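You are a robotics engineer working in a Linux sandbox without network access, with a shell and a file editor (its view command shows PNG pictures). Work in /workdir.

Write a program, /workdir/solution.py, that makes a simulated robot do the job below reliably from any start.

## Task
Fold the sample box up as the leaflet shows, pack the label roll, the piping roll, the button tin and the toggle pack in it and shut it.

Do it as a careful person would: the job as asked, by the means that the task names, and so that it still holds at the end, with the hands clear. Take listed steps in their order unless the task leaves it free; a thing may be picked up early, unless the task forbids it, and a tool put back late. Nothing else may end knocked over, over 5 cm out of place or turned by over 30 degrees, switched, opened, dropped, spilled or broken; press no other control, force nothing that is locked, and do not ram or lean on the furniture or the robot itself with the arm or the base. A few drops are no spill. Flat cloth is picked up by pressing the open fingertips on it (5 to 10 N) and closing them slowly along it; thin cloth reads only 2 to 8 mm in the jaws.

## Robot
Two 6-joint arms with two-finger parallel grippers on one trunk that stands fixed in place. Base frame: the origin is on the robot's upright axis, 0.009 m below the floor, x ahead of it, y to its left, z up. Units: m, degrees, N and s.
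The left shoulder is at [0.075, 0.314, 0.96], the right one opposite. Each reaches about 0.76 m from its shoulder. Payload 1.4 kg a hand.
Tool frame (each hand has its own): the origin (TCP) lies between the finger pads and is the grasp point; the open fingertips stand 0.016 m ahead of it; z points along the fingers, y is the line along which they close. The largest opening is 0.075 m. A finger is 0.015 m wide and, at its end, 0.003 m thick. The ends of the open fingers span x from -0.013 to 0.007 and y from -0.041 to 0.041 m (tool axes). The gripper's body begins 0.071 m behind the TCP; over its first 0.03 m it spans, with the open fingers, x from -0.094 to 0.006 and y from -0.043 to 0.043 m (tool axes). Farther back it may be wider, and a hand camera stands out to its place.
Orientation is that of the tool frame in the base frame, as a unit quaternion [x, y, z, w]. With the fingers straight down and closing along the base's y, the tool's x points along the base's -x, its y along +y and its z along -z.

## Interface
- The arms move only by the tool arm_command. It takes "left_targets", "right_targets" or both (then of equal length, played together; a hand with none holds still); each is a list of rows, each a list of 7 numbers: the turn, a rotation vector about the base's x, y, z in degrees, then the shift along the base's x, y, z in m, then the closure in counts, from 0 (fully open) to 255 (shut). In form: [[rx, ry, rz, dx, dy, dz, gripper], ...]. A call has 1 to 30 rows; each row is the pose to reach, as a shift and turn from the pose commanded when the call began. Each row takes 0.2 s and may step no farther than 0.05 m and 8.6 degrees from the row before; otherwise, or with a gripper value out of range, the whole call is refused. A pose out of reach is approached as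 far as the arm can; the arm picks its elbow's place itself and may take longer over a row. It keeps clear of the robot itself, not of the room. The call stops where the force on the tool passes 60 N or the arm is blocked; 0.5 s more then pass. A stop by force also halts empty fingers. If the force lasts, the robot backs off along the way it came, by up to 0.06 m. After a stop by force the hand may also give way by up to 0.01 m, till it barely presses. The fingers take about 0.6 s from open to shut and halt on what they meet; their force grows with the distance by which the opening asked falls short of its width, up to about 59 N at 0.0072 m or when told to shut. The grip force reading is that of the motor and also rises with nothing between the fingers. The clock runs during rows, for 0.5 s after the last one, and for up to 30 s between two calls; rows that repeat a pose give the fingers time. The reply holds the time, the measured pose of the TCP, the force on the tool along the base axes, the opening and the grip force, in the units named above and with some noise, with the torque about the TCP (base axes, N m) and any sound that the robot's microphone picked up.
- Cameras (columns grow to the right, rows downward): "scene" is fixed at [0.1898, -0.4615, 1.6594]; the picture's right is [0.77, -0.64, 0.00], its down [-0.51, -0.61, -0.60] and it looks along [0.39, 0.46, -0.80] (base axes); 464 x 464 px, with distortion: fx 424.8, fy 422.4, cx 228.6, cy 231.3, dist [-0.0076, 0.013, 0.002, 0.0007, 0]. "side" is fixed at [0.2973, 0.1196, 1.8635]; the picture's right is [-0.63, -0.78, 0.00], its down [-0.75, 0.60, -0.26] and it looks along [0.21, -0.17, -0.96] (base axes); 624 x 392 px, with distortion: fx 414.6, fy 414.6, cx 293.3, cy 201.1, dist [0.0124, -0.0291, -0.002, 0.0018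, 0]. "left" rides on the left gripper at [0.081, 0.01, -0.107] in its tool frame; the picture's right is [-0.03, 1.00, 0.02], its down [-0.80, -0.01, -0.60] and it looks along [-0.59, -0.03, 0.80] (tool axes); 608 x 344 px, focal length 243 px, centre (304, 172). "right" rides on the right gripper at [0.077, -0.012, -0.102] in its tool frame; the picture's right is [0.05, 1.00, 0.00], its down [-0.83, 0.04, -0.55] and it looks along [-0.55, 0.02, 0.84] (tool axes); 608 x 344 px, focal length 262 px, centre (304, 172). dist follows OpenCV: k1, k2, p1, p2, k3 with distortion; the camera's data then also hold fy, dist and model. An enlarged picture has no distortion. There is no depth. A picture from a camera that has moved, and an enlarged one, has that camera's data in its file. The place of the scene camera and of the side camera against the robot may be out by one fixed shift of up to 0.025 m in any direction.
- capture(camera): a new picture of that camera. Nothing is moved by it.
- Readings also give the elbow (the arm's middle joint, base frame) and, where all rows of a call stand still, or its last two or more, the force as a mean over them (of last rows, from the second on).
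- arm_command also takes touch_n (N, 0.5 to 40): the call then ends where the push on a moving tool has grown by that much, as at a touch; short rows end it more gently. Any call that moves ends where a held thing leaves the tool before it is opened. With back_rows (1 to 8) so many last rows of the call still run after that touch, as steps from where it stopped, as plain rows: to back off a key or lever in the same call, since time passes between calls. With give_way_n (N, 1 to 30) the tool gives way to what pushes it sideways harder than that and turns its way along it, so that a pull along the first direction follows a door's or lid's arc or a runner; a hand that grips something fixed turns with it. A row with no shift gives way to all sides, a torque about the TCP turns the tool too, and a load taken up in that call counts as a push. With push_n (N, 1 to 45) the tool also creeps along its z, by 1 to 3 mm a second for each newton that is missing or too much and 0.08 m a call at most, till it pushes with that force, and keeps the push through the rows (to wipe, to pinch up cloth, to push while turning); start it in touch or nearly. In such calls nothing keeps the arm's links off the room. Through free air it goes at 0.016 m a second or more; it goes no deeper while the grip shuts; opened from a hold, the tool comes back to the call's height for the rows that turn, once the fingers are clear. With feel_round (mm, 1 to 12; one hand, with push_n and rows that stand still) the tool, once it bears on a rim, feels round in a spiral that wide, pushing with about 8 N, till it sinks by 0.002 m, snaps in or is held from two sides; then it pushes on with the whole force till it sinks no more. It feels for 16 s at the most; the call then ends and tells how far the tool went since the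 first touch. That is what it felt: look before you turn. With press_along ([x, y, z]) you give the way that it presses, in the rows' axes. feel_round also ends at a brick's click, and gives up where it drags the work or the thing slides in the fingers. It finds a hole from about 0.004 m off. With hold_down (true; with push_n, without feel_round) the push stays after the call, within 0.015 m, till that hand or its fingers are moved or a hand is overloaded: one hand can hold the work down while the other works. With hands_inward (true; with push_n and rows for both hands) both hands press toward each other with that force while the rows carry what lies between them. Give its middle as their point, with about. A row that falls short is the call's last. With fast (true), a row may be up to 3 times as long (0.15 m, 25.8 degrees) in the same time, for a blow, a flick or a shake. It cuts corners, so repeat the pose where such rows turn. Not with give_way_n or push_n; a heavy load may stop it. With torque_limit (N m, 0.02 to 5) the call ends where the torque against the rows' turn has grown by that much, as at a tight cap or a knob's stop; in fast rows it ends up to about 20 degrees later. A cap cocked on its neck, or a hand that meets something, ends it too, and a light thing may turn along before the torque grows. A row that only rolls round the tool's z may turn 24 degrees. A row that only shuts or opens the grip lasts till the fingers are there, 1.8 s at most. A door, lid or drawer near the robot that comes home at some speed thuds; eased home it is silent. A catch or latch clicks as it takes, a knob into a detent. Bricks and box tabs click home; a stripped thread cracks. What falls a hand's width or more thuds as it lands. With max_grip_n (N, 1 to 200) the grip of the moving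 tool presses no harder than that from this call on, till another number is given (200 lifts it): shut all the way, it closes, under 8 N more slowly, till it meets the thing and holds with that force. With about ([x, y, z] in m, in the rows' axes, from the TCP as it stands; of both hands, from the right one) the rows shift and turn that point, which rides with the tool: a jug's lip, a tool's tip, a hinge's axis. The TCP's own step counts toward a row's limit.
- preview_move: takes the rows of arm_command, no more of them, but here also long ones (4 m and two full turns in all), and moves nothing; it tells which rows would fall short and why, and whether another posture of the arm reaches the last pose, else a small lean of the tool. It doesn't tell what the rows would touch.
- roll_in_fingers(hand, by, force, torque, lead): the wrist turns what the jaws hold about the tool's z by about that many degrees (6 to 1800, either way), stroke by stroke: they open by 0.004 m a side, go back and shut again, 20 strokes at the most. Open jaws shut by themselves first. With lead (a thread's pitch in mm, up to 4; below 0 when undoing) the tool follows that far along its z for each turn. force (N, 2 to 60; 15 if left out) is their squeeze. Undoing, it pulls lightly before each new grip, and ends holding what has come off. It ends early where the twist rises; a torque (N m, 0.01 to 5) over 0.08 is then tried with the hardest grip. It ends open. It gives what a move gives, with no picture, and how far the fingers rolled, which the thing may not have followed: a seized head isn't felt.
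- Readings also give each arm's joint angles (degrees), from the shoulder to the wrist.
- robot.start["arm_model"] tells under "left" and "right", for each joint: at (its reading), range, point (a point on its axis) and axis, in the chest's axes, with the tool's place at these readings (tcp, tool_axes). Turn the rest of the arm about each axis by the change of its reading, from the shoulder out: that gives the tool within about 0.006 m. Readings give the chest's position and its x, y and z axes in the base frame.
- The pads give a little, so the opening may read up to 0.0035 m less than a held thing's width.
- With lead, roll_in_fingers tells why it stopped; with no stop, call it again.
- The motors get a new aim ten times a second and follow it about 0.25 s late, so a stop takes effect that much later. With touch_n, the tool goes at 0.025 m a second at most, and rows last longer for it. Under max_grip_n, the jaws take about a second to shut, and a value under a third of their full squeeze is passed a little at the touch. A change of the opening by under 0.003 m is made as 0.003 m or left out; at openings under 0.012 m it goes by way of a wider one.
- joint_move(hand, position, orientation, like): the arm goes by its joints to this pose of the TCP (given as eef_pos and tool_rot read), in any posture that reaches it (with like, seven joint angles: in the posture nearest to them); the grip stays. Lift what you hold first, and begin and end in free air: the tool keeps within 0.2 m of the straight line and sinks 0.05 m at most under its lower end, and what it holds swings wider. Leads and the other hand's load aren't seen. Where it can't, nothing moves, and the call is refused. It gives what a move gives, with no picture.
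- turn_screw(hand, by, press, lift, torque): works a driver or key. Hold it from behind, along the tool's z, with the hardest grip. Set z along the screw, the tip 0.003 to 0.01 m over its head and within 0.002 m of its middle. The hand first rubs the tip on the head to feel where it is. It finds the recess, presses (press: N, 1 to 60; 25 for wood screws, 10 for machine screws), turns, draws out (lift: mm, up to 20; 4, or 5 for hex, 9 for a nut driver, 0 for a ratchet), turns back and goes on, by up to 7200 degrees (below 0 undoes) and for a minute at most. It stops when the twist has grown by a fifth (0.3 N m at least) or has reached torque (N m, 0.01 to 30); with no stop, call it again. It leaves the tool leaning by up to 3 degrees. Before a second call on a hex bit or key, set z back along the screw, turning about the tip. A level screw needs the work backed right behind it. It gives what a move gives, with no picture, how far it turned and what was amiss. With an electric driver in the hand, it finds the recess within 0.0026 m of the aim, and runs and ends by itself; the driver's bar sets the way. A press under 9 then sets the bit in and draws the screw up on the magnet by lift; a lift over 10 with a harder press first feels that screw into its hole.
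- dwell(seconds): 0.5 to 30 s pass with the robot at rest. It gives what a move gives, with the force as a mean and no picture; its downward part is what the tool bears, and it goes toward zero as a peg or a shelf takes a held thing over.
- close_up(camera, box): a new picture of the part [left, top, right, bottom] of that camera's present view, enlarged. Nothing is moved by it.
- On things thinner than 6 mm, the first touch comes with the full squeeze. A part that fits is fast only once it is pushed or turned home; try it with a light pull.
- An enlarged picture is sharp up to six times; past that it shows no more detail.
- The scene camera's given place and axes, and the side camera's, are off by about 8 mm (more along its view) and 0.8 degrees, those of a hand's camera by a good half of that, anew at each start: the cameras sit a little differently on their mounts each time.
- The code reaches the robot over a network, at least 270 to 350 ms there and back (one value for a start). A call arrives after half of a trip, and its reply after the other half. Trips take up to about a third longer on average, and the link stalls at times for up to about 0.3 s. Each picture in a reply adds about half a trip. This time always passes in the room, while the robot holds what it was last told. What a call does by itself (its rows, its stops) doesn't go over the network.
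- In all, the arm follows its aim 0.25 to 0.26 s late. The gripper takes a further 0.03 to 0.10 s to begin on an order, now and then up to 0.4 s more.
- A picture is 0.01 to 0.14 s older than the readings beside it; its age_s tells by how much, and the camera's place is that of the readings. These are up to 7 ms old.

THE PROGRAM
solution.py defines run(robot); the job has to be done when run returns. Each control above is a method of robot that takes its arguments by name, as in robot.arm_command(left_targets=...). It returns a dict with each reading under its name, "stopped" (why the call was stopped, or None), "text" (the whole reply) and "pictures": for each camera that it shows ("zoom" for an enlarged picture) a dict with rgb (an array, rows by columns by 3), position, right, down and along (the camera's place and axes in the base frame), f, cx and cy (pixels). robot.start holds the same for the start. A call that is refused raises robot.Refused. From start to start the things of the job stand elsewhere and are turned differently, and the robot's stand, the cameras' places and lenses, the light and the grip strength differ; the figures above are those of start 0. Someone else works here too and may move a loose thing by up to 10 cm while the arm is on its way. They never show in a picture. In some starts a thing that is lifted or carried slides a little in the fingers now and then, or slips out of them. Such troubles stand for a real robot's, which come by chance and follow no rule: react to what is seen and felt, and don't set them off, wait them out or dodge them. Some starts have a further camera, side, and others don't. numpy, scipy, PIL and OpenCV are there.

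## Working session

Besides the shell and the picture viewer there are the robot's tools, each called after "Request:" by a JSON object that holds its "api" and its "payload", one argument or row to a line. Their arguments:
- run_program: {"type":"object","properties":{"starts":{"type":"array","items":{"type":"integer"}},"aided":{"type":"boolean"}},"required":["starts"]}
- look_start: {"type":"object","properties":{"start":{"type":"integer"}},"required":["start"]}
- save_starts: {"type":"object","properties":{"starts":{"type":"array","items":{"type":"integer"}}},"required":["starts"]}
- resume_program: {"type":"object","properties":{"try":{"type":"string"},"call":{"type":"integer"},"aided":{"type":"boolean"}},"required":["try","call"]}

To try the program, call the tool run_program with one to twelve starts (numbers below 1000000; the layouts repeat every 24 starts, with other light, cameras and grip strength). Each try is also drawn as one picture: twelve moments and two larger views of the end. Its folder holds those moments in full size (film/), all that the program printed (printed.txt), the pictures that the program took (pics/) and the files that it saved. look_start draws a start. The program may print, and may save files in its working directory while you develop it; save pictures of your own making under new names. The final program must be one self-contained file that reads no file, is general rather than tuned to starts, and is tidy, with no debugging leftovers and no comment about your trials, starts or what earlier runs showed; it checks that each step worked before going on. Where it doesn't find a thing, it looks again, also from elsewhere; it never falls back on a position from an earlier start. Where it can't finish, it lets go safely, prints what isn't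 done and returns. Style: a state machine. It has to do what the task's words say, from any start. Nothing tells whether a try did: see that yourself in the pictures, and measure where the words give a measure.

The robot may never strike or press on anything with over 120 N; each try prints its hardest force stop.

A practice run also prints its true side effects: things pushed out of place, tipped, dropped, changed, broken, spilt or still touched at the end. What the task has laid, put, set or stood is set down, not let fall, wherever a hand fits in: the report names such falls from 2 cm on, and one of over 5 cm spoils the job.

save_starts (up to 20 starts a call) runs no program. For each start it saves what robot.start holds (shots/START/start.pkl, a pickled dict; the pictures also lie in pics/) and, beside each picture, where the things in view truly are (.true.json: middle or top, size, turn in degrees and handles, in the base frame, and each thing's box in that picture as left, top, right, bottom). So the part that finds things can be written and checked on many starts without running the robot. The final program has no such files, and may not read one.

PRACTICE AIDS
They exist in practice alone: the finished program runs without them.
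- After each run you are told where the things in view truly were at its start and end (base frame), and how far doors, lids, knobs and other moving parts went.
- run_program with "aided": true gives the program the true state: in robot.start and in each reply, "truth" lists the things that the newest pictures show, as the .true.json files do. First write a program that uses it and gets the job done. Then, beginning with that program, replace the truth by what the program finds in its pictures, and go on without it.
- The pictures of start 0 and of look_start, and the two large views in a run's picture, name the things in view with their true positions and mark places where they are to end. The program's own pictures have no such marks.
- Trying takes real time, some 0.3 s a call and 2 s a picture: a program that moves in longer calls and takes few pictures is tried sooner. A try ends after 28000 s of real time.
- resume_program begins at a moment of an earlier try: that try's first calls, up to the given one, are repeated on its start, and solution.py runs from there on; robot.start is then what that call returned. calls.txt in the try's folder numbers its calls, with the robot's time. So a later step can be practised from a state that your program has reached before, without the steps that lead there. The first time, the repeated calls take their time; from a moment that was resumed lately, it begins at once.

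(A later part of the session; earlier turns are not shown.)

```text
start 5023: the program ran to its end; ended at 1780 s after 629 calls; force stops 0; side effects: trim toggles broken; picture: runs/142_start5023/film.png
truly, at the start (base frame, m): sample box middle [0.438, 0.131, 0.735], turned 104.0 degrees; label roll middle [0.278, -0.112, 0.743]; sample box inside top [0.436, 0.131, 0.736], turned 104.0 degrees; piping roll middle [0.493, -0.031, 0.743]; button tin middle [0.231, 0.362, 0.743], turned 156.0 degrees; toggle pack middle [0.462, 0.396, 0.743], turned -172.0 degrees; sample box left lid wing middle [0.279, -0.011, 0.735], turned to 0.0 degrees (shut 90.0, open 0.0); sample box lid middle [0.258, 0.087, 0.735], turned to -0.0 degrees (shut 90.0, open 0.0); sample box left back ear middle [0.372, 0.002, 0.735], turned to 0.0 degrees (shut 90.0, open 0.0); sample box lid flap middle [0.175, 0.066, 0.735], turned to -0.0 degrees (shut 90.0, open 0.0); sample box right back ear middle [0.319, 0.215, 0.735], turned to 0.0 degrees (shut 90.0, open 0.0); sample box back wall middle [0.345, 0.108, 0.735], turned to -0.0 degrees (shut 90.0, open 0.0); sample box right lid wing middle [0.231, 0.183, 0.735], turned to 0.0 degrees (shut 90.0, open 0.0); sample box right side middle [0.411, 0.238, 0.735], turned to 0.0 degrees (shut 90.0, open 0.0); sample box left side middle [0.464, 0.024, 0.735], turned to 0.0 degrees (shut 90.0, open 0.0); sample box right front ear middle [0.506, 0.262, 0.735], turned to -0.0 degrees (shut 90.0, open 0.0)
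truly, at the end (base frame, m): sample box middle [0.379, -0.062, 0.735], turned 0.0 degrees; label roll middle [0.346, -0.092, 0.746]; piping roll middle [0.416, -0.085, 0.745]; button tin middle [0.417, -0.028, 0.746], turned -14.0 degrees; toggle pack middle [0.342, -0.033, 0.746], turned 176.0 degrees; sample box left front ear middle [0.321, -0.13, 0.758], turned to 89.6 degrees (shut 90.0, open 0.0); sample box wall top middle [0.378, -0.13, 0.782], turned to 85.9 degrees (shut 90.0, open 0.0); sample box front wall middle [0.378, -0.134, 0.758], turned to 89.4 degrees (shut 90.0, open 0.0); sample box inner wall middle [0.379, -0.126, 0.759], turned to 93.2 degrees (shut 90.0, open 0.0); sample box lid flap middle [0.379, -0.122, 0.756], turned to 84.4 degrees (shut 90.0, open 0.0); sample box left side middle [0.292, -0.061, 0.758], turned to 89.8 degrees (shut 90.0, open 0.0); sample box left lid wing middle [0.3, -0.056, 0.761], turned to 99.3 degrees (shut 90.0, open 0.0); sample box lid middle [0.379, -0.055, 0.778], turned to 95.2 degrees (shut 90.0, open 0.0); sample box left back ear middle [0.319, 0.007, 0.758], turned to 89.4 degrees (shut 90.0, open 0.0); sample box right lid wing middle [0.458, -0.057, 0.761], turned to 99.5 degrees (shut 90.0, open 0.0); sample box right side middle [0.465, -0.062, 0.758], turned to 90.3 degrees (shut 90.0, open 0.0)
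truly, parts that move: sample box left lid wing turns from 90 (shut) to 0 (open) degrees: 0 at the start, 0 to 168.4 on the way, 99.3 at the end; sample box lid turns from 90 (shut) to 0 (open) degrees: -0 at the start, -0.2 to 95.3 on the way, 95.2 at the end; sample box left back ear turns from 90 (shut) to 0 (open) degrees: 0 at the start, -14.6 to 154.3 on the way, 89.4 at the end; sample box lid flap turns from 90 (shut) to 0 (open) degrees: -0 at the start, -0 to 115.2 on the way, 84.4 at the end; sample box right back ear turns from 90 (shut) to 0 (open) degrees: 0 at the start, -14.6 to 153.4 on the way, 89.4 at the end; sample box back wall turns from 90 (shut) to 0 (open) degrees: -0 at the start, -0.8 to 90.7 on the way, 87.6 at the end; sample box right lid wing turns from 90 (shut) to 0 (open) degrees: 0 at the start, 0 to 168.6 on the way, 99.5 at the end; sample box right side turns from 90 (shut) to 0 (open) degrees: 0 at the start, 0 to 141.5 on the way, 90.3 at the end
While trying to fold up the lid's wings: the box is not where it was.

start 5024: the program ran to its end; ended at 1674 s after 590 calls; force stops 0; side effects: none; picture: runs/142_start5024/film.png
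truly, at the start (base frame, m): sample box middle [0.456, -0.117, 0.738], turned -123.0 degrees; label roll middle [0.535, 0.1, 0.747]; sample box inside top [0.457, -0.118, 0.74], turned -123.0 degrees; piping roll middle [0.34, -0.315, 0.747]; button tin middle [0.535, -0.464, 0.747], turned 4.0 degrees; toggle pack middle [0.376, 0.151, 0.746], turned 140.0 degrees; sample box right front ear middle [0.314, -0.157, 0.738], turned to -0.0 degrees (shut 90.0, open 0.0); sample box right side middle [0.396, -0.21, 0.738], turned to 0.0 degrees (shut 90.0, open 0.0); sample box inner wall middle [0.331, -0.037, 0.738], turned to 0.0 degrees (shut 90.0, open 0.0); sample box right back ear middle [0.476, -0.261, 0.738], turned to 0.0 degrees (shut 90.0, open 0.0); sample box wall top middle [0.353, -0.051, 0.738], turned to -0.0 degrees (shut 90.0, open 0.0); sample box front wall middle [0.375, -0.066, 0.738], turned to -0.0 degrees (shut 90.0, open 0.0); sample box left front ear middle [0.433, 0.028, 0.738], turned to -0.0 degrees (shut 90.0, open 0.0); sample box back wall middle [0.536, -0.169, 0.738], turned to -0.0 degrees (shut 90.0, open 0.0); sample box right lid wing middle [0.56, -0.303, 0.738], turned to 0.0 degrees (shut 90.0, open 0.0); sample box left side middle [0.515, -0.024, 0.738], turned to 0.0 degrees (shut 90.0, open 0.0)
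truly, at the end (base frame, m): sample box middle [0.384, -0.047, 0.738], turned -1.0 degrees; label roll middle [0.416, -0.019, 0.75]; sample box inside top [0.384, -0.046, 0.74], turned -1.0 degrees; piping roll middle [0.349, -0.07, 0.75]; button tin middle [0.423, -0.062, 0.75], turned -158.0 degrees; sample box left front ear middle [0.326, -0.115, 0.762], turned to 89.6 degrees (shut 90.0, open 0.0); sample box wall top middle [0.383, -0.116, 0.786], turned to 84.2 degrees (shut 90.0, open 0.0); sample box front wall middle [0.383, -0.119, 0.762], turned to 89.4 degrees (shut 90.0, open 0.0); sample box inner wall middle [0.384, -0.112, 0.763], turned to 94.9 degrees (shut 90.0, open 0.0); sample box lid flap middle [0.384, -0.108, 0.76], turned to 84.4 degrees (shut 90.0, open 0.0); sample box right front ear middle [0.441, -0.116, 0.762], turned to 89.6 degrees (shut 90.0, open 0.0); sample box left side middle [0.298, -0.046, 0.762], turned to 89.7 degrees (shut 90.0, open 0.0); sample box left lid wing middle [0.305, -0.042, 0.764], turned to 97.8 degrees (shut 90.0, open 0.0); sample box lid middle [0.384, -0.04, 0.782], turned to 95.3 degrees (shut 90.0, open 0.0); sample box left back ear middle [0.325, 0.022, 0.762], turned to 89.6 degrees (shut 90.0, open 0.0); sample box back wall middle [0.385, 0.025, 0.762], turned to 87.6 degrees (shut 90.0, open 0.0)
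truly, parts that move: sample box right front ear turns from 90 (shut) to 0 (open) degrees: -0 at the start, -12.7 to 149.1 on the way, 89.6 at the end; sample box right side turns from 90 (shut) to 0 (open) degrees: 0 at the start, 0 to 140.6 on the way, 90.1 at the end; sample box inner wall turns from 90 (shut) to 0 (open) degrees: 0 at the start, 0 to 110.4 on the way, 94.9 at the end; sample box right back ear turns from 90 (shut) to 0 (open) degrees: 0 at the start, -12.7 to 154.2 on the way, 89.4 at the end; sample box wall top turns from 90 (shut) to 0 (open) degrees: -0 at the start, -0 to 97.8 on the way, 84.2 at the end; sample box front wall turns from 90 (shut) to 0 (open) degrees: -0 at the start, -0 to 91.2 on the way, 89.4 at the end; sample box left front ear turns from 90 (shut) to 0 (open) degrees: -0 at the start, -13.1 to 150 on the way, 89.6 at the end; sample box back wall turns from 90 (shut) to 0 (open) degrees: -0 at the start, -0.8 to 90.6 on the way, 87.6 at the end

start 5025: the program ran to its end; ended at 1681 s after 586 calls; force stops 0; side effects: none; picture: runs/142_start5025/film.png
truly, at the start (base frame, m): sample box middle [0.41, 0.056, 0.75], turned -53.0 degrees; label roll middle [0.233, 0.354, 0.759]; sample box inside top [0.412, 0.057, 0.752], turned -53.0 degrees; piping roll middle [0.238, 0.169, 0.758]; button tin middle [0.323, -0.165, 0.758], turned 25.0 degrees; toggle pack middle [0.357, -0.281, 0.76], turned 160.0 degrees; sample box left side middle [0.344, 0.144, 0.75], turned to 0.0 degrees (shut 90.0, open 0.0); sample box left front ear middle [0.266, 0.086, 0.75], turned to -0.0 degrees (shut 90.0, open 0.0); sample box left back ear middle [0.42, 0.201, 0.75], turned to 0.0 degrees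 (shut 90.0, open 0.0); sample box inner wall middle [0.292, -0.033, 0.75], turned to 0.0 degrees (shut 90.0, open 0.0); sample box front wall middle [0.334, -0.001, 0.75], turned to -0.0 degrees (shut 90.0, open 0.0); sample box wall top middle [0.313, -0.017, 0.75], turned to -0.0 degrees (shut 90.0, open 0.0); sample box right front ear middle [0.399, -0.09, 0.75], turned to -0.0 degrees (shut 90.0, open 0.0); sample box back wall middle [0.486, 0.114, 0.75], turned to -0.0 degrees (shut 90.0, open 0.0); sample box left lid wing middle [0.501, 0.249, 0.75], turned to 0.0 degrees (shut 90.0, open 0.0); sample box right side middle [0.477, -0.032, 0.75], turned to 0.0 degrees (shut 90.0, open 0.0)
truly, at the end (base frame, m): sample box middle [0.393, -0.053, 0.75], turned 1.0 degrees; label roll middle [0.428, -0.019, 0.762]; sample box inside top [0.393, -0.051, 0.752], turned 1.0 degrees; button tin middle [0.359, -0.072, 0.761], turned 87.0 degrees; toggle pack middle [0.429, -0.076, 0.763], turned 1.0 degrees; sample box left front ear middle [0.337, -0.122, 0.774], turned to 89.6 degrees (shut 90.0, open 0.0); sample box wall top middle [0.394, -0.122, 0.798], turned to 82.9 degrees (shut 90.0, open 0.0); sample box front wall middle [0.394, -0.125, 0.774], turned to 89.4 degrees (shut 90.0, open 0.0); sample box inner wall middle [0.394, -0.118, 0.775], turned to 96.1 degrees (shut 90.0, open 0.0); sample box lid flap middle [0.394, -0.114, 0.772], turned to 87.2 degrees (shut 90.0, open 0.0); sample box right front ear middle [0.452, -0.121, 0.774], turned to 89.6 degrees (shut 90.0, open 0.0); sample box left side middle [0.307, -0.054, 0.774], turned to 89.5 degrees (shut 90.0, open 0.0); sample box left lid wing middle [0.314, -0.051, 0.777], turned to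 100.5 degrees (shut 90.0, open 0.0); sample box lid middle [0.393, -0.048, 0.794], turned to 93.0 degrees (shut 90.0, open 0.0); sample box left back ear middle [0.332, 0.014, 0.774], turned to 89.6 degrees (shut 90.0, open 0.0); sample box right lid wing middle [0.474, -0.049, 0.776], turned to 94.1 degrees (shut 90.0, open 0.0)
truly, parts that move: sample box left side turns from 90 (shut) to 0 (open) degrees: 0 at the start, 0 to 142.6 on the way, 89.5 at the end; sample box left front ear turns from 90 (shut) to 0 (open) degrees: -0 at the start, -18.1 to 148.2 on the way, 89.6 at the end; sample box left back ear turns from 90 (shut) to 0 (open) degrees: 0 at the start, -18.1 to 153 on the way, 89.6 at the end; sample box inner wall turns from 90 (shut) to 0 (open) degrees: 0 at the start, 0 to 108.7 on the way, 96.1 at the end; sample box front wall turns from 90 (shut) to 0 (open) degrees: -0 at the start, -0 to 91.1 on the way, 89.4 at the end; sample box wall top turns from 90 (shut) to 0 (open) degrees: -0 at the start, -0 to 98.6 on the way, 82.9 at the end; sample box right front ear turns from 90 (shut) to 0 (open) degrees: -0 at the start, -13 to 150.2 on the way, 89.6 at the end; sample box back wall turns from 90 (shut) to 0 (open) degrees: -0 at the start, -1 to 90.6 on the way, 89.8 at the end

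start 5026: the program ran to its end; ended at 2038 s after 686 calls; force stops 0; side effects: none; picture: runs/142_start5026/film.png
truly, at the start (base frame, m): sample box middle [0.397, 0.045, 0.732], turned -85.0 degrees; label roll middle [0.398, 0.234, 0.74]; sample box inside top [0.398, 0.045, 0.733], turned -85.0 degrees; piping roll middle [0.46, -0.33, 0.74]; button tin middle [0.245, 0.232, 0.74], turned 116.0 degrees; toggle pack middle [0.421, -0.2, 0.74], turned -164.0 degrees; sample box left side middle [0.387, 0.155, 0.732], turned to 0.0 degrees (shut 90.0, open 0.0); sample box left front ear middle [0.29, 0.146, 0.732], turned to -0.0 degrees (shut 90.0, open 0.0); sample box right front ear middle [0.309, -0.073, 0.732], turned to -0.0 degrees (shut 90.0, open 0.0); sample box left back ear middle [0.481, 0.163, 0.732], turned to 0.0 degrees (shut 90.0, open 0.0); sample box front wall middle [0.302, 0.036, 0.732], turned to -0.0 degrees (shut 90.0, open 0.0); sample box wall top middle [0.275, 0.034, 0.732], turned to -0.0 degrees (shut 90.0, open 0.0); sample box right side middle [0.406, -0.065, 0.732], turned to 0.0 degrees (shut 90.0, open 0.0); sample box inner wall middle [0.249, 0.032, 0.732], turned to 0.0 degrees (shut 90.0, open 0.0); sample box back wall middle [0.492, 0.053, 0.732], turned to -0.0 degrees (shut 90.0, open 0.0); sample box left lid wing middle [0.575, 0.161, 0.732], turned to 0.0 degrees (shut 90.0, open 0.0)
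truly, at the end (base frame, m): sample box middle [0.386, -0.055, 0.732], turned -2.0 degrees; label roll middle [0.419, -0.023, 0.743]; piping roll middle [0.349, -0.07, 0.743]; button tin middle [0.346, -0.015, 0.743], turned 102.0 degrees; sample box wall top middle [0.383, -0.124, 0.779], turned to 84.2 degrees (shut 90.0, open 0.0); sample box left front ear middle [0.326, -0.121, 0.755], turned to 89.6 degrees (shut 90.0, open 0.0); sample box front wall middle [0.383, -0.127, 0.755], turned to 89.4 degrees (shut 90.0, open 0.0); sample box inner wall middle [0.383, -0.12, 0.756], turned to 94.9 degrees (shut 90.0, open 0.0); sample box lid flap middle [0.383, -0.115, 0.758], turned to 86.3 degrees (shut 90.0, open 0.0); sample box right front ear middle [0.441, -0.125, 0.755], turned to 89.6 degrees (shut 90.0, open 0.0); sample box left side middle [0.3, -0.052, 0.755], turned to 91.1 degrees (shut 90.0, open 0.0); sample box left lid wing middle [0.306, -0.048, 0.76], turned to 97.3 degrees (shut 90.0, open 0.0); sample box lid middle [0.386, -0.048, 0.778], turned to 93.4 degrees (shut 90.0, open 0.0); sample box left back ear middle [0.328, 0.015, 0.755], turned to 89.5 degrees (shut 90.0, open 0.0); sample box right lid wing middle [0.466, -0.053, 0.76], turned to 94.5 degrees (shut 90.0, open 0.0); sample box right side middle [0.472, -0.058, 0.755], turned to 89.7 degrees (shut 90.0, open 0.0)
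truly, parts that move: sample box left side turns from 90 (shut) to 0 (open) degrees: 0 at the start, 0 to 132.5 on the way, 91.1 at the end; sample box left front ear turns from 90 (shut) to 0 (open) degrees: -0 at the start, -0 to 149.9 on the way, 89.6 at the end; sample box right front ear turns from 90 (shut) to 0 (open) degrees: -0 at the start, -12.3 to 149 on the way, 89.6 at the end; sample box left back ear turns from 90 (shut) to 0 (open) degrees: 0 at the start, 0 to 154.2 on the way, 89.5 at the end; sample box front wall turns from 90 (shut) to 0 (open) degrees: -0 at the start, -0 to 91.4 on the way, 89.4 at the end; sample box wall top turns from 90 (shut) to 0 (open) degrees: -0 at the start, -0 to 97.6 on the way, 84.2 at the end; sample box right side turns from 90 (shut) to 0 (open) degrees: 0 at the start, 0 to 140.4 on the way, 89.7 at the end; sample box inner wall turns from 90 (shut) to 0 (open) degrees: 0 at the start, 0 to 106.6 on the way, 94.9 at the end

start 5027: the program ran to its end; ended at 1831 s after 638 calls; force stops 0; side effects: none; picture: runs/142_start5027/film.png
truly, at the start (base frame, m): sample box middle [0.559, 0.123, 0.742], turned 146.0 degrees; label roll middle [0.358, 0.287, 0.751]; sample box inside top [0.558, 0.121, 0.744], turned 146.0 degrees; piping roll middle [0.339, 0.141, 0.75]; button tin middle [0.535, -0.245, 0.75], turned 101.0 degrees; toggle pack middle [0.355, -0.246, 0.75], turned 117.0 degrees; sample box lid flap middle [0.408, -0.102, 0.742], turned to 0.0 degrees (shut 90.0, open 0.0); sample box right lid wing middle [0.371, 0.022, 0.742], turned to 0.0 degrees (shut 90.0, open 0.0); sample box lid middle [0.456, -0.031, 0.742], turned to 0.0 degrees (shut 90.0, open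 0.0); sample box right back ear middle [0.415, 0.105, 0.742], turned to 0.0 degrees (shut 90.0, open 0.0); sample box left lid wing middle [0.537, -0.089, 0.742], turned to 0.0 degrees (shut 90.0, open 0.0); sample box back wall middle [0.506, 0.044, 0.742], turned to -0.0 degrees (shut 90.0, open 0.0); sample box right side middle [0.467, 0.184, 0.742], turned to 0.0 degrees (shut 90.0, open 0.0); sample box left back ear middle [0.597, -0.017, 0.742], turned to 0.0 degrees (shut 90.0, open 0.0); sample box right front ear middle [0.521, 0.265, 0.742], turned to -0.0 degrees (shut 90.0, open 0.0); sample box front wall middle [0.612, 0.202, 0.742], turned to -0.0 degrees (shut 90.0, open 0.0)
truly, at the end (base frame, m): sample box middle [0.394, -0.046, 0.742], turned 1.0 degrees; label roll middle [0.428, -0.012, 0.754]; sample box inside top [0.394, -0.044, 0.744], turned 1.0 degrees; piping roll middle [0.352, -0.011, 0.753]; button tin middle [0.357, -0.065, 0.753], turned 126.0 degrees; toggle pack middle [0.427, -0.067, 0.753], turned 1.0 degrees; sample box left front ear middle [0.337, -0.115, 0.766], turned to 89.6 degrees (shut 90.0, open 0.0); sample box wall top middle [0.394, -0.114, 0.789], turned to 86.2 degrees (shut 90.0, open 0.0); sample box front wall middle [0.394, -0.118, 0.766], turned to 89.4 degrees (shut 90.0, open 0.0); sample box inner wall middle [0.394, -0.11, 0.767], turned to 92.9 degrees (shut 90.0, open 0.0); sample box lid flap middle [0.394, -0.106, 0.764], turned to 84.4 degrees (shut 90.0, open 0.0); sample box right front ear middle [0.452, -0.114, 0.766], turned to 89.6 degrees (shut 90.0, open 0.0); sample box left side middle [0.307, -0.047, 0.766], turned to 89.7 degrees (shut 90.0, open 0.0); sample box left lid wing middle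 [0.314, -0.042, 0.768], turned to 99.3 degrees (shut 90.0, open 0.0); sample box lid middle [0.393, -0.039, 0.786], turned to 95.3 degrees (shut 90.0, open 0.0); sample box left back ear middle [0.333, 0.022, 0.766], turned to 89.5 degrees (shut 90.0, open 0.0)
truly, parts that move: sample box lid flap turns from 90 (shut) to 0 (open) degrees: 0 at the start, 0 to 115.7 on the way, 84.4 at the end; sample box right lid wing turns from 90 (shut) to 0 (open) degrees: 0 at the start, 0 to 168.4 on the way, 100 at the end; sample box lid turns from 90 (shut) to 0 (open) degrees: 0 at the start, -0.1 to 95.3 on the way, 95.3 at the end; sample box right back ear turns from 90 (shut) to 0 (open) degrees: 0 at the start, -13.5 to 153.5 on the way, 89.4 at the end; sample box left lid wing turns from 90 (shut) to 0 (open) degrees: 0 at the start, 0 to 168.5 on the way, 99.3 at the end; sample box back wall turns from 90 (shut) to 0 (open) degrees: -0 at the start, -0.8 to 90.6 on the way, 87.6 at the end; sample box right side turns from 90 (shut) to 0 (open) degrees: 0 at the start, 0 to 140.9 on the way, 90.2 at the end; sample box left back ear turns from 90 (shut) to 0 (open) degrees: 0 at the start, -1.7 to 154.4 on the way, 89.5 at the end
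While trying to fold up the lid's wings: the box is not where it was.

start 5031: the program ran to its end; ended at 1718 s after 589 calls; force stops 0; side effects: none; picture: runs/142_start5031/film.png
truly, at the start (base frame, m): sample box middle [0.412, -0.092, 0.743], turned -107.0 degrees; label roll middle [0.37, 0.152, 0.751]; sample box inside top [0.413, -0.093, 0.745], turned -107.0 degrees; piping roll middle [0.351, -0.339, 0.751]; button tin middle [0.464, -0.282, 0.751], turned -98.0 degrees; toggle pack middle [0.433, 0.093, 0.751], turned 139.0 degrees; sample box left front ear middle [0.351, 0.041, 0.743], turned to -0.0 degrees (shut 90.0, open 0.0); sample box inner wall middle [0.27, -0.048, 0.743], turned to 0.0 degrees (shut 90.0, open 0.0); sample box wall top middle [0.295, -0.056, 0.743], turned to -0.0 degrees (shut 90.0, open 0.0); sample box front wall middle [0.321, -0.064, 0.743], turned to -0.0 degrees (shut 90.0, open 0.0); sample box right side middle [0.379, -0.198, 0.743], turned to 0.0 degrees (shut 90.0, open 0.0); sample box right front ear middle [0.286, -0.169, 0.743], turned to -0.0 degrees (shut 90.0, open 0.0); sample box left side middle [0.444, 0.013, 0.743], turned to 0.0 degrees (shut 90.0, open 0.0); sample box right back ear middle [0.47, -0.225, 0.743], turned to 0.0 degrees (shut 90.0, open 0.0); sample box back wall middle [0.503, -0.121, 0.743], turned to -0.0 degrees (shut 90.0, open 0.0); sample box left back ear middle [0.535, -0.015, 0.743], turned to 0.0 degrees (shut 90.0, open 0.0)
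truly, at the end (base frame, m): sample box middle [0.403, -0.055, 0.743], turned -2.0 degrees; label roll middle [0.436, -0.019, 0.754]; sample box inside top [0.403, -0.053, 0.745], turned -2.0 degrees; piping roll middle [0.364, -0.071, 0.754]; button tin middle [0.437, -0.071, 0.754], turned -21.0 degrees; toggle pack middle [0.37, -0.011, 0.754], turned 175.0 degrees; sample box left front ear middle [0.344, -0.121, 0.767], turned to 89.6 degrees (shut 90.0, open 0.0); sample box wall top middle [0.401, -0.123, 0.791], turned to 81.4 degrees (shut 90.0, open 0.0); sample box front wall middle [0.4, -0.127, 0.767], turned to 89.5 degrees (shut 90.0, open 0.0); sample box inner wall middle [0.401, -0.12, 0.768], turned to 97.6 degrees (shut 90.0, open 0.0); sample box lid flap middle [0.401, -0.115, 0.766], turned to 85.2 degrees (shut 90.0, open 0.0); sample box right front ear middle [0.458, -0.125, 0.767], turned to 89.6 degrees (shut 90.0, open 0.0); sample box left side middle [0.317, -0.052, 0.767], turned to 90.4 degrees (shut 90.0, open 0.0); sample box left lid wing middle [0.324, -0.047, 0.77], turned to 99.5 degrees (shut 90.0, open 0.0); sample box lid middle [0.403, -0.048, 0.788], turned to 94.5 degrees (shut 90.0, open 0.0); sample box left back ear middle [0.346, 0.016, 0.767], turned to 90.0 degrees (shut 90.0, open 0.0)
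truly, parts that move: sample box left front ear turns from 90 (shut) to 0 (open) degrees: -0 at the start, -7.5 to 148.3 on the way, 89.6 at the end; sample box inner wall turns from 90 (shut) to 0 (open) degrees: 0 at the start, 0 to 104.2 on the way, 97.6 at the end; sample box wall top turns from 90 (shut) to 0 (open) degrees: -0 at the start, -0 to 97.7 on the way, 81.4 at the end; sample box front wall turns from 90 (shut) to 0 (open) degrees: -0 at the start, -0 to 91.3 on the way, 89.5 at the end; sample box right side turns from 90 (shut) to 0 (open) degrees: 0 at the start, 0 to 137.9 on the way, 89.9 at the end; sample box right front ear turns from 90 (shut) to 0 (open) degrees: -0 at the start, -7.2 to 148.3 on the way, 89.6 at the end; sample box left side turns from 90 (shut) to 0 (open) degrees: 0 at the start, 0 to 138.1 on the way, 90.4 at the end; sample box right back ear turns from 90 (shut) to 0 (open) degrees: 0 at the start, -7.2 to 152.8 on the way, 90 at the end

start 5032: the program ran to its end; ended at 1757 s after 629 calls; force stops 0; side effects: none; picture: runs/142_start5032/film.png
truly, at the start (base frame, m): sample box middle [0.469, 0.172, 0.733], turned -69.0 degrees; label roll middle [0.42, -0.091, 0.741]; sample box inside top [0.47, 0.172, 0.734], turned -69.0 degrees; piping roll middle [0.4, 0.39, 0.741]; button tin middle [0.335, -0.039, 0.74], turned -110.0 degrees; toggle pack middle [0.27, 0.333, 0.74], turned -63.0 degrees; sample box left front ear middle [0.339, 0.24, 0.733], turned to -0.0 degrees (shut 90.0, open 0.0); sample box left side middle [0.43, 0.275, 0.733], turned to 0.0 degrees (shut 90.0, open 0.0); sample box inner wall middle [0.329, 0.119, 0.733], turned to 0.0 degrees (shut 90.0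, open 0.0); sample box right front ear middle [0.416, 0.034, 0.733], turned to -0.0 degrees (shut 90.0, open 0.0); sample box wall top middle [0.354, 0.129, 0.733], turned to -0.0 degrees (shut 90.0, open 0.0); sample box front wall middle [0.379, 0.138, 0.733], turned to -0.0 degrees (shut 90.0, open 0.0); sample box left back ear middle [0.519, 0.308, 0.733], turned to 0.0 degrees (shut 90.0, open 0.0); sample box right side middle [0.507, 0.069, 0.733], turned to 0.0 degrees (shut 90.0, open 0.0); sample box back wall middle [0.558, 0.205, 0.733], turned to -0.0 degrees (shut 90.0, open 0.0); sample box left lid wing middle [0.61, 0.331, 0.733], turned to 0.0 degrees (shut 90.0, open 0.0)
truly, at the end (base frame, m): sample box middle [0.399, -0.075, 0.733], turned 0.0 degrees; label roll middle [0.365, -0.103, 0.744]; sample box inside top [0.399, -0.074, 0.734], turned 0.0 degrees; piping roll middle [0.434, -0.046, 0.744]; button tin middle [0.44, -0.095, 0.743], turned -65.0 degrees; toggle pack middle [0.368, -0.052, 0.743], turned 0.0 degrees; sample box left front ear middle [0.342, -0.144, 0.756], turned to 89.6 degrees (shut 90.0, open 0.0); sample box wall top middle [0.399, -0.144, 0.78], turned to 85.0 degrees (shut 90.0, open 0.0); sample box front wall middle [0.399, -0.147, 0.756], turned to 89.4 degrees (shut 90.0, open 0.0); sample box inner wall middle [0.399, -0.14, 0.757], turned to 94.1 degrees (shut 90.0, open 0.0); sample box lid flap middle [0.399, -0.136, 0.754], turned to 84.4 degrees (shut 90.0, open 0.0); sample box right front ear middle [0.456, -0.144, 0.756], turned to 89.6 degrees (shut 90.0, open 0.0); sample box left side middle [0.313, -0.075, 0.756], turned to 89.7 degrees (shut 90.0, open 0.0); sample box left lid wing middle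 [0.32, -0.07, 0.759], turned to 99.6 degrees (shut 90.0, open 0.0); sample box lid middle [0.399, -0.068, 0.776], turned to 95.3 degrees (shut 90.0, open 0.0); sample box right lid wing middle [0.479, -0.071, 0.759], turned to 98.6 degrees (shut 90.0, open 0.0)
truly, parts that move: sample box left front ear turns from 90 (shut) to 0 (open) degrees: -0 at the start, -9.7 to 149.1 on the way, 89.6 at the end; sample box left side turns from 90 (shut) to 0 (open) degrees: 0 at the start, 0 to 139.1 on the way, 89.7 at the end; sample box inner wall turns from 90 (shut) to 0 (open) degrees: 0 at the start, 0 to 108.2 on the way, 94.1 at the end; sample box right front ear turns from 90 (shut) to 0 (open) degrees: -0 at the start, -11.8 to 148.2 on the way, 89.6 at the end; sample box wall top turns from 90 (shut) to 0 (open) degrees: -0 at the start, -0 to 97.7 on the way, 85 at the end; sample box front wall turns from 90 (shut) to 0 (open) degrees: -0 at the start, -0 to 91.4 on the way, 89.4 at the end; sample box left back ear turns from 90 (shut) to 0 (open) degrees: 0 at the start, -9.7 to 154.2 on the way, 89.4 at the end; sample box right side turns from 90 (shut) to 0 (open) degrees: 0 at the start, 0 to 140.1 on the way, 90.1 at the end
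While trying to pack the things: the box is not where it was.

start 5033: the program ran to its end; ended at 1588 s after 562 calls; force stops 0; side effects: none; picture: runs/142_start5033/film.png
truly, at the start (base frame, m): sample box middle [0.403, 0.171, 0.734], turned -84.0 degrees; label roll middle [0.51, 0.366, 0.742]; sample box inside top [0.405, 0.171, 0.735], turned -84.0 degrees; piping roll middle [0.297, -0.035, 0.741]; button tin middle [0.477, -0.171, 0.742], turned -32.0 degrees; toggle pack middle [0.321, 0.373, 0.742], turned -37.0 degrees; sample box left side middle [0.391, 0.28, 0.734], turned to 0.0 degrees (shut 90.0, open 0.0); sample box right front ear middle [0.318, 0.051, 0.734], turned to -0.0 degrees (shut 90.0, open 0.0); sample box left front ear middle [0.294, 0.27, 0.734], turned to -0.0 degrees (shut 90.0, open 0.0); sample box left back ear middle [0.485, 0.29, 0.734], turned to 0.0 degrees (shut 90.0, open 0.0); sample box inner wall middle [0.255, 0.155, 0.734], turned to 0.0 degrees (shut 90.0, open 0.0); sample box wall top middle [0.282, 0.158, 0.734], turned to -0.0 degrees (shut 90.0, open 0.0); sample box front wall middle [0.308, 0.161, 0.734], turned to -0.0 degrees (shut 90.0, open 0.0); sample box right side middle [0.415, 0.061, 0.734], turned to 0.0 degrees (shut 90.0, open 0.0); sample box back wall middle [0.498, 0.181, 0.734], turned to -0.0 degrees (shut 90.0, open 0.0); sample box left lid wing middle [0.579, 0.29, 0.734], turned to 0.0 degrees (shut 90.0, open 0.0)
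truly, at the end (base frame, m): sample box middle [0.375, -0.067, 0.734], turned 0.0 degrees; label roll middle [0.41, -0.038, 0.745]; piping roll middle [0.341, -0.094, 0.744]; button tin middle [0.414, -0.086, 0.745], turned 99.0 degrees; toggle pack middle [0.338, -0.044, 0.745], turned 0.0 degrees; sample box left front ear middle [0.318, -0.136, 0.757], turned to 89.6 degrees (shut 90.0, open 0.0); sample box wall top middle [0.376, -0.136, 0.781], turned to 84.9 degrees (shut 90.0, open 0.0); sample box front wall middle [0.376, -0.139, 0.757], turned to 89.4 degrees (shut 90.0, open 0.0); sample box inner wall middle [0.376, -0.132, 0.758], turned to 94.2 degrees (shut 90.0, open 0.0); sample box lid flap middle [0.376, -0.127, 0.757], turned to 85.1 degrees (shut 90.0, open 0.0); sample box right front ear middle [0.433, -0.135, 0.757], turned to 89.6 degrees (shut 90.0, open 0.0); sample box left side middle [0.289, -0.068, 0.757], turned to 89.6 degrees (shut 90.0, open 0.0); sample box left lid wing middle [0.296, -0.063, 0.761], turned to 99.1 degrees (shut 90.0, open 0.0); sample box lid middle [0.375, -0.06, 0.778], turned to 94.5 degrees (shut 90.0, open 0.0); sample box right lid wing middle [0.454, -0.062, 0.761], turned to 99.1 degrees (shut 90.0, open 0.0); sample box right side middle [0.461, -0.066, 0.757], turned to 90.8 degrees (shut 90.0, open 0.0)
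truly, parts that move: sample box left side turns from 90 (shut) to 0 (open) degrees: 0 at the start, 0 to 136.6 on the way, 89.6 at the end; sample box right front ear turns from 90 (shut) to 0 (open) degrees: -0 at the start, -4.1 to 149.9 on the way, 89.6 at the end; sample box left front ear turns from 90 (shut) to 0 (open) degrees: -0 at the start, -4.3 to 149 on the way, 89.6 at the end; sample box left back ear turns from 90 (shut) to 0 (open) degrees: 0 at the start, -4.3 to 154.2 on the way, 89.4 at the end; sample box inner wall turns from 90 (shut) to 0 (open) degrees: 0 at the start, 0 to 107.2 on the way, 94.2 at the end; sample box wall top turns from 90 (shut) to 0 (open) degrees: -0 at the start, -0 to 97.3 on the way, 84.9 at the end; sample box front wall turns from 90 (shut) to 0 (open) degrees: -0 at the start, -0 to 91.1 on the way, 89.4 at the end; sample box right side turns from 90 (shut) to 0 (open) degrees: 0 at the start, 0 to 136.5 on the way, 90.8 at the end

start 5039: the program ran to its end; ended at 1770 s after 655 calls; force stops 0; side effects: button tin was let fall 3 cm into its place; picture: runs/142_start5039/film.png
truly, at the start (base frame, m): sample box middle [0.437, 0.104, 0.744], turned -61.0 degrees; label roll middle [0.53, -0.238, 0.752]; sample box inside top [0.438, 0.105, 0.746], turned -61.0 degrees; piping roll middle [0.389, -0.148, 0.753]; button tin middle [0.391, 0.31, 0.753], turned 67.0 degrees; toggle pack middle [0.524, 0.407, 0.753], turned 32.0 degrees; sample box left side middle [0.384, 0.201, 0.744], turned to 0.0 degrees (shut 90.0, open 0.0); sample box left front ear middle [0.298, 0.154, 0.744], turned to -0.0 degrees (shut 90.0, open 0.0); sample box left back ear middle [0.467,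 0.246, 0.744], turned to 0.0 degrees (shut 90.0, open 0.0); sample box front wall middle [0.353, 0.059, 0.744], turned to -0.0 degrees (shut 90.0, open 0.0); sample box wall top middle [0.329, 0.046, 0.744], turned to -0.0 degrees (shut 90.0, open 0.0); sample box inner wall middle [0.306, 0.033, 0.744], turned to 0.0 degrees (shut 90.0, open 0.0); sample box back wall middle [0.52, 0.15, 0.744], turned to -0.0 degrees (shut 90.0, open 0.0); sample box left lid wing middle [0.554, 0.282, 0.744], turned to 0.0 degrees (shut 90.0, open 0.0); sample box right side middle [0.489, 0.008, 0.744], turned to 0.0 degrees (shut 90.0, open 0.0); sample box lid middle [0.599, 0.193, 0.744], turned to -0.0 degrees (shut 90.0, open 0.0)
truly, at the end (base frame, m): sample box middle [0.403, 0.004, 0.744], turned -50.0 degrees; label roll middle [0.523, -0.293, 0.752]; sample box inside top [0.405, 0.005, 0.746], turned -50.0 degrees; piping roll middle [0.388, -0.295, 0.753]; button tin middle [0.346, 0.319, 0.766], turned 26.0 degrees; toggle pack middle [0.524, 0.407, 0.753], turned 32.0 degrees; sample box left lid wing middle [0.462, 0.158, 0.838], turned to 99.5 degrees (shut 90.0, open 0.0); sample box right front ear middle [0.388, -0.083, 0.768], turned to 89.6 degrees (shut 90.0, open 0.0); sample box left side middle [0.348, 0.07, 0.768], turned to 90.7 degrees (shut 90.0, open 0.0); sample box left back ear middle [0.417, 0.094, 0.768], turned to 90.2 degrees (shut 90.0, open 0.0); sample box wall top middle [0.351, -0.04, 0.792], turned to 82.6 degrees (shut 90.0, open 0.0); sample box front wall middle [0.349, -0.042, 0.768], turned to 89.4 degrees (shut 90.0, open 0.0); sample box lid flap middle [0.552, 0.13, 0.887], turned to 69.0 degrees (shut 90.0, open 0.0);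 sample box inner wall middle [0.354, -0.038, 0.769], turned to 96.5 degrees (shut 90.0, open 0.0); sample box lid middle [0.521, 0.104, 0.823], turned to 0.4 degrees (shut 90.0, open 0.0); sample box right side middle [0.459, -0.061, 0.768], turned to 90.9 degrees (shut 90.0, open 0.0)
truly, parts that move: sample box left side turns from 90 (shut) to 0 (open) degrees: 0 at the start, 0 to 138.9 on the way, 90.7 at the end; sample box left front ear turns from 90 (shut) to 0 (open) degrees: -0 at the start, -9.1 to 149.6 on the way, 89.6 at the end; sample box left back ear turns from 90 (shut) to 0 (open) degrees: 0 at the start, -9.1 to 154.2 on the way, 90.2 at the end; sample box front wall turns from 90 (shut) to 0 (open) degrees: -0 at the start, -0 to 91.1 on the way, 89.4 at the end; sample box wall top turns from 90 (shut) to 0 (open) degrees: -0 at the start, -0 to 97.2 on the way, 82.6 at the end; sample box inner wall turns from 90 (shut) to 0 (open) degrees: 0 at the start, 0 to 109.7 on the way, 96.5 at the end; sample box back wall turns from 90 (shut) to 0 (open) degrees: -0 at the start, -0.9 to 90.6 on the way, 43.4 at the end; sample box left lid wing turns from 90 (shut) to 0 (open) degrees: 0 at the start, 0 to 168.5 on the way, 99.5 at the end
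While trying to pack the things: the button tin is not between the fingers.
While trying to pack the things: the button tin slipped out of the fingers.
While trying to pack the things: the button tin is not to be seen.
While trying to pack the things: the button tin is not to be seen.
While trying to pack the things: the button tin is not to be seen.
While trying to pack the things: the button tin is not to be seen.
While trying to pack the things: the button tin is not to be seen.
While trying to pack the things: the button tin is not to be seen.
Not done: pack the things.
Not done: shut the lid.
```

```bash
cd /workdir && cmp solution.py dev/final_142.py; sed -n '331,520p' src/e_bench.py
```

```text
            if count > 2 and self.arms.reaches(hand, framed(belief.box, raised(start, 70))):
                merits = merit(route[2:count]) - abs(tilt) / 30
                options.append((merits.max(), hand, start, touch, route[:3 + merits.argmax()]))
        if not options:
            raise Trouble("the blank cannot be moved")
        _, hand, start, touch, route = max(options, key=lambda option: option[0])

        self.hold(hand, start._replace(push=-3 * Z))
        belief.mean[Belief.PLANAR] = route[-1]
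        belief.loosen(12, 5)
        self.arms.go({hand: [framed(box, touch) for box in self.boxes_at(route)]}, step=6)
        self.visit(hand, raised(start, 70))

    def grasp_for(self, hand, thing, liked_tilt=4):
        """How the hand best takes the thing. It takes the oblong pack endwise only where it has to."""
        _, place, yaw = self.things[thing]
        straight, oblong, options = bearing(*place - SHOULDER[hand][:2]), thing == "toggle pack", []
        headings = yaw + np.arange(0, 360, 90) if oblong else straight + np.arange(-90, 91, 30)
        for heading, tilt in product(headings, range(-24, 41, 8)):
            target = way(vec(*place, self.belief.table + 5), attitude(heading, tilt), WIDE)
            fingers = apply(target.tool, vec([-10, -42, 10], [-10, 42, 10]))[:, :2]
            room = min(self.ease(hand, target), 14, self.apart(fingers, thing).min())
            if room > -20 and self.arms.reaches(hand, target) and self.arms.reaches(hand, backed(target, 55)):
                endwise = oblong and abs(sin(heading - yaw)) > 0.5
                merit = room - abs(tilt - liked_tilt) / 3 - abs(wrap(heading - straight)) / 40 - 20 * endwise
                options.append((merit, Grasp(target, tilt, endwise)))
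        if not options:
            raise Trouble(f"the {hand} hand does not get to the {thing}")
        return max(options, key=lambda option: option[0])[1]

    def find(self, hand, thing):
        """Takes the hand right above the thing, wherever that has got to."""
        for _ in range(4):
            known = self.things[thing].place
            self.arms.travel(hand, backed(self.grasp_for(hand, thing).target, 55), 55)
            seen = sight(self.belief, [self.view(hand)], thing, known + NEARBY, self.on_table, (TABLE_TOP, CARD))
            if bears_out(seen, known):
                self.things[thing] = seen
                return
            self.things[thing] = seen if seen.likeness > ALIKE else self.seek(hand, thing)
            self.arms.park(OTHER[hand], self.headroom())
        raise Trouble(f"the {thing} is not where it was seen")

    def pick(self, hand, thing, liked_tilt=4):
        """Shuts the jaws lightly on the thing, the fingertips rising off the table as they do, and gives the grasp."""
        arms = self.arms
        arms.park(OTHER[hand])
        self.find(hand, thing)
        grasp = self.grasp_for(hand, thing, liked_tilt)
        arms.go({hand: [raised(grasp.target, 28), raised(grasp.target, 3)]}, step=10)
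        arms.go({hand: [raised(grasp.target, -1)]})
        arms.jaws(hand, 0, LIGHT_GRIP)
        for _ in range(3):
            arms.go({hand: [raised(arms.here(hand), 2)]})
            if EMPTY < arms.jaws(hand, 0, LIGHT_GRIP) < (66 if grasp.endwise else 57):
                self.taken_at[hand] = grasp.target._replace(gap=None)
                return grasp
        raise Trouble(f"the {thing} is not between the fingers")

    def check_grip(self, hand, thing):
        if self.arms.gap(hand) < EMPTY:
            place = apply(self.belief.true_pose(hand, self.arms.stopped_at[hand]), TIP)[:2]
            self.things[thing] = self.things[thing]._replace(place=place)
            raise Trouble(f"the {thing} slipped out of the fingers")

    def convey(self, hand, thing, target):
        """Carries the thing low over the table to a way point."""
        self.arms.stopped_at = {hand: self.arms.read(hand)}
        self.arms.travel(hand, target, 36, 20)
        self.check_grip(hand, thing)

    def put(self, hand, thing, path):
        """Sets the thing down at the end of the path."""
        arms = self.arms
        self.convey(hand, thing, path[0])
        arms.go({hand: [*path[1:], path[-1]._replace(push=-2 * Z)]}, step=10)
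        self.check_grip(hand, thing)
        del self.taken_at[hand]
        self.things[thing] = Sighting(1, apply(path[-1].tool, TIP)[:2], bearing(*path[-1].tool[:2, 0]))
        arms.jaws(hand, 62 if "roll" in thing else arms.gap(hand) + 11)
        arms.go({hand: [arms.here(hand), raised(arms.here(hand), 55)]}, step=15)

    def parking_merit(self, hand, thing, places, tilts):
        """How well places suit the thing: out of the box's way, on the table, apart from the rest and in reach."""
        headings = bearing(*(places - SHOULDER[hand][:2]).T)
        frames = flat_pose(*places.T, self.belief.table + 5, headings)
        room = np.min([self.ease(hand, way(ZERO, attitude(0, tilt)), frames) for tilt in tilts], 0)
        apart = self.apart(places, thing)
        return np.minimum(0, [2 * (room - 12), self.desk.support(places) - 50, (apart - 65) / 2, 520 - places[..., 0],
                              (SIDE[hand] * (places[..., 1] - WORK_CENTRE[1]) - WORK_WIDTH / 2) / 3]).sum(0)

    def parking_place(self, hand, thing, grasp):
        """Where the thing is best put with this grasp; one held endwise goes where any grasp will reach it."""
        start, tilts = self.things[thing].place, (-8 if grasp.endwise else 4, grasp.tilt)
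        return optimise(lambda places: self.parking_merit(hand, thing, places, tilts)
                        - norm(places - start, axis=-1) / 50, vec(380, 400 * SIDE[hand]), vec(170, 150), 100)

    def misplaced(self, hand, thing):
        """Whether the thing lies in the box's way or hard to reach."""
        grasp = self.grasp_for(hand, thing)
        places = vec(self.things[thing].place, self.parking_place(hand, thing, grasp))
        now, then = self.parking_merit(hand, thing, places, (np.clip(grasp.tilt, -8, 16),))
        return now <= then - 12

    def put_aside(self, hand, thing, grasp):
        """Sets the thing down out of the box's way, and looks where it has come to lie."""
        place = self.parking_place(hand, thing, grasp)
        target = way(vec(*place, self.belief.table + 5), attitude(bearing(*place - SHOULDER[hand][:2]), grasp.tilt))
        self.put(hand, thing, [raised(target, 30), target])
        seen = sight(self.belief, [self.view(hand)], thing, place + NEARBY)
        self.things[thing] = seen if seen.likeness > FAINT else self.seek(hand, thing)
```

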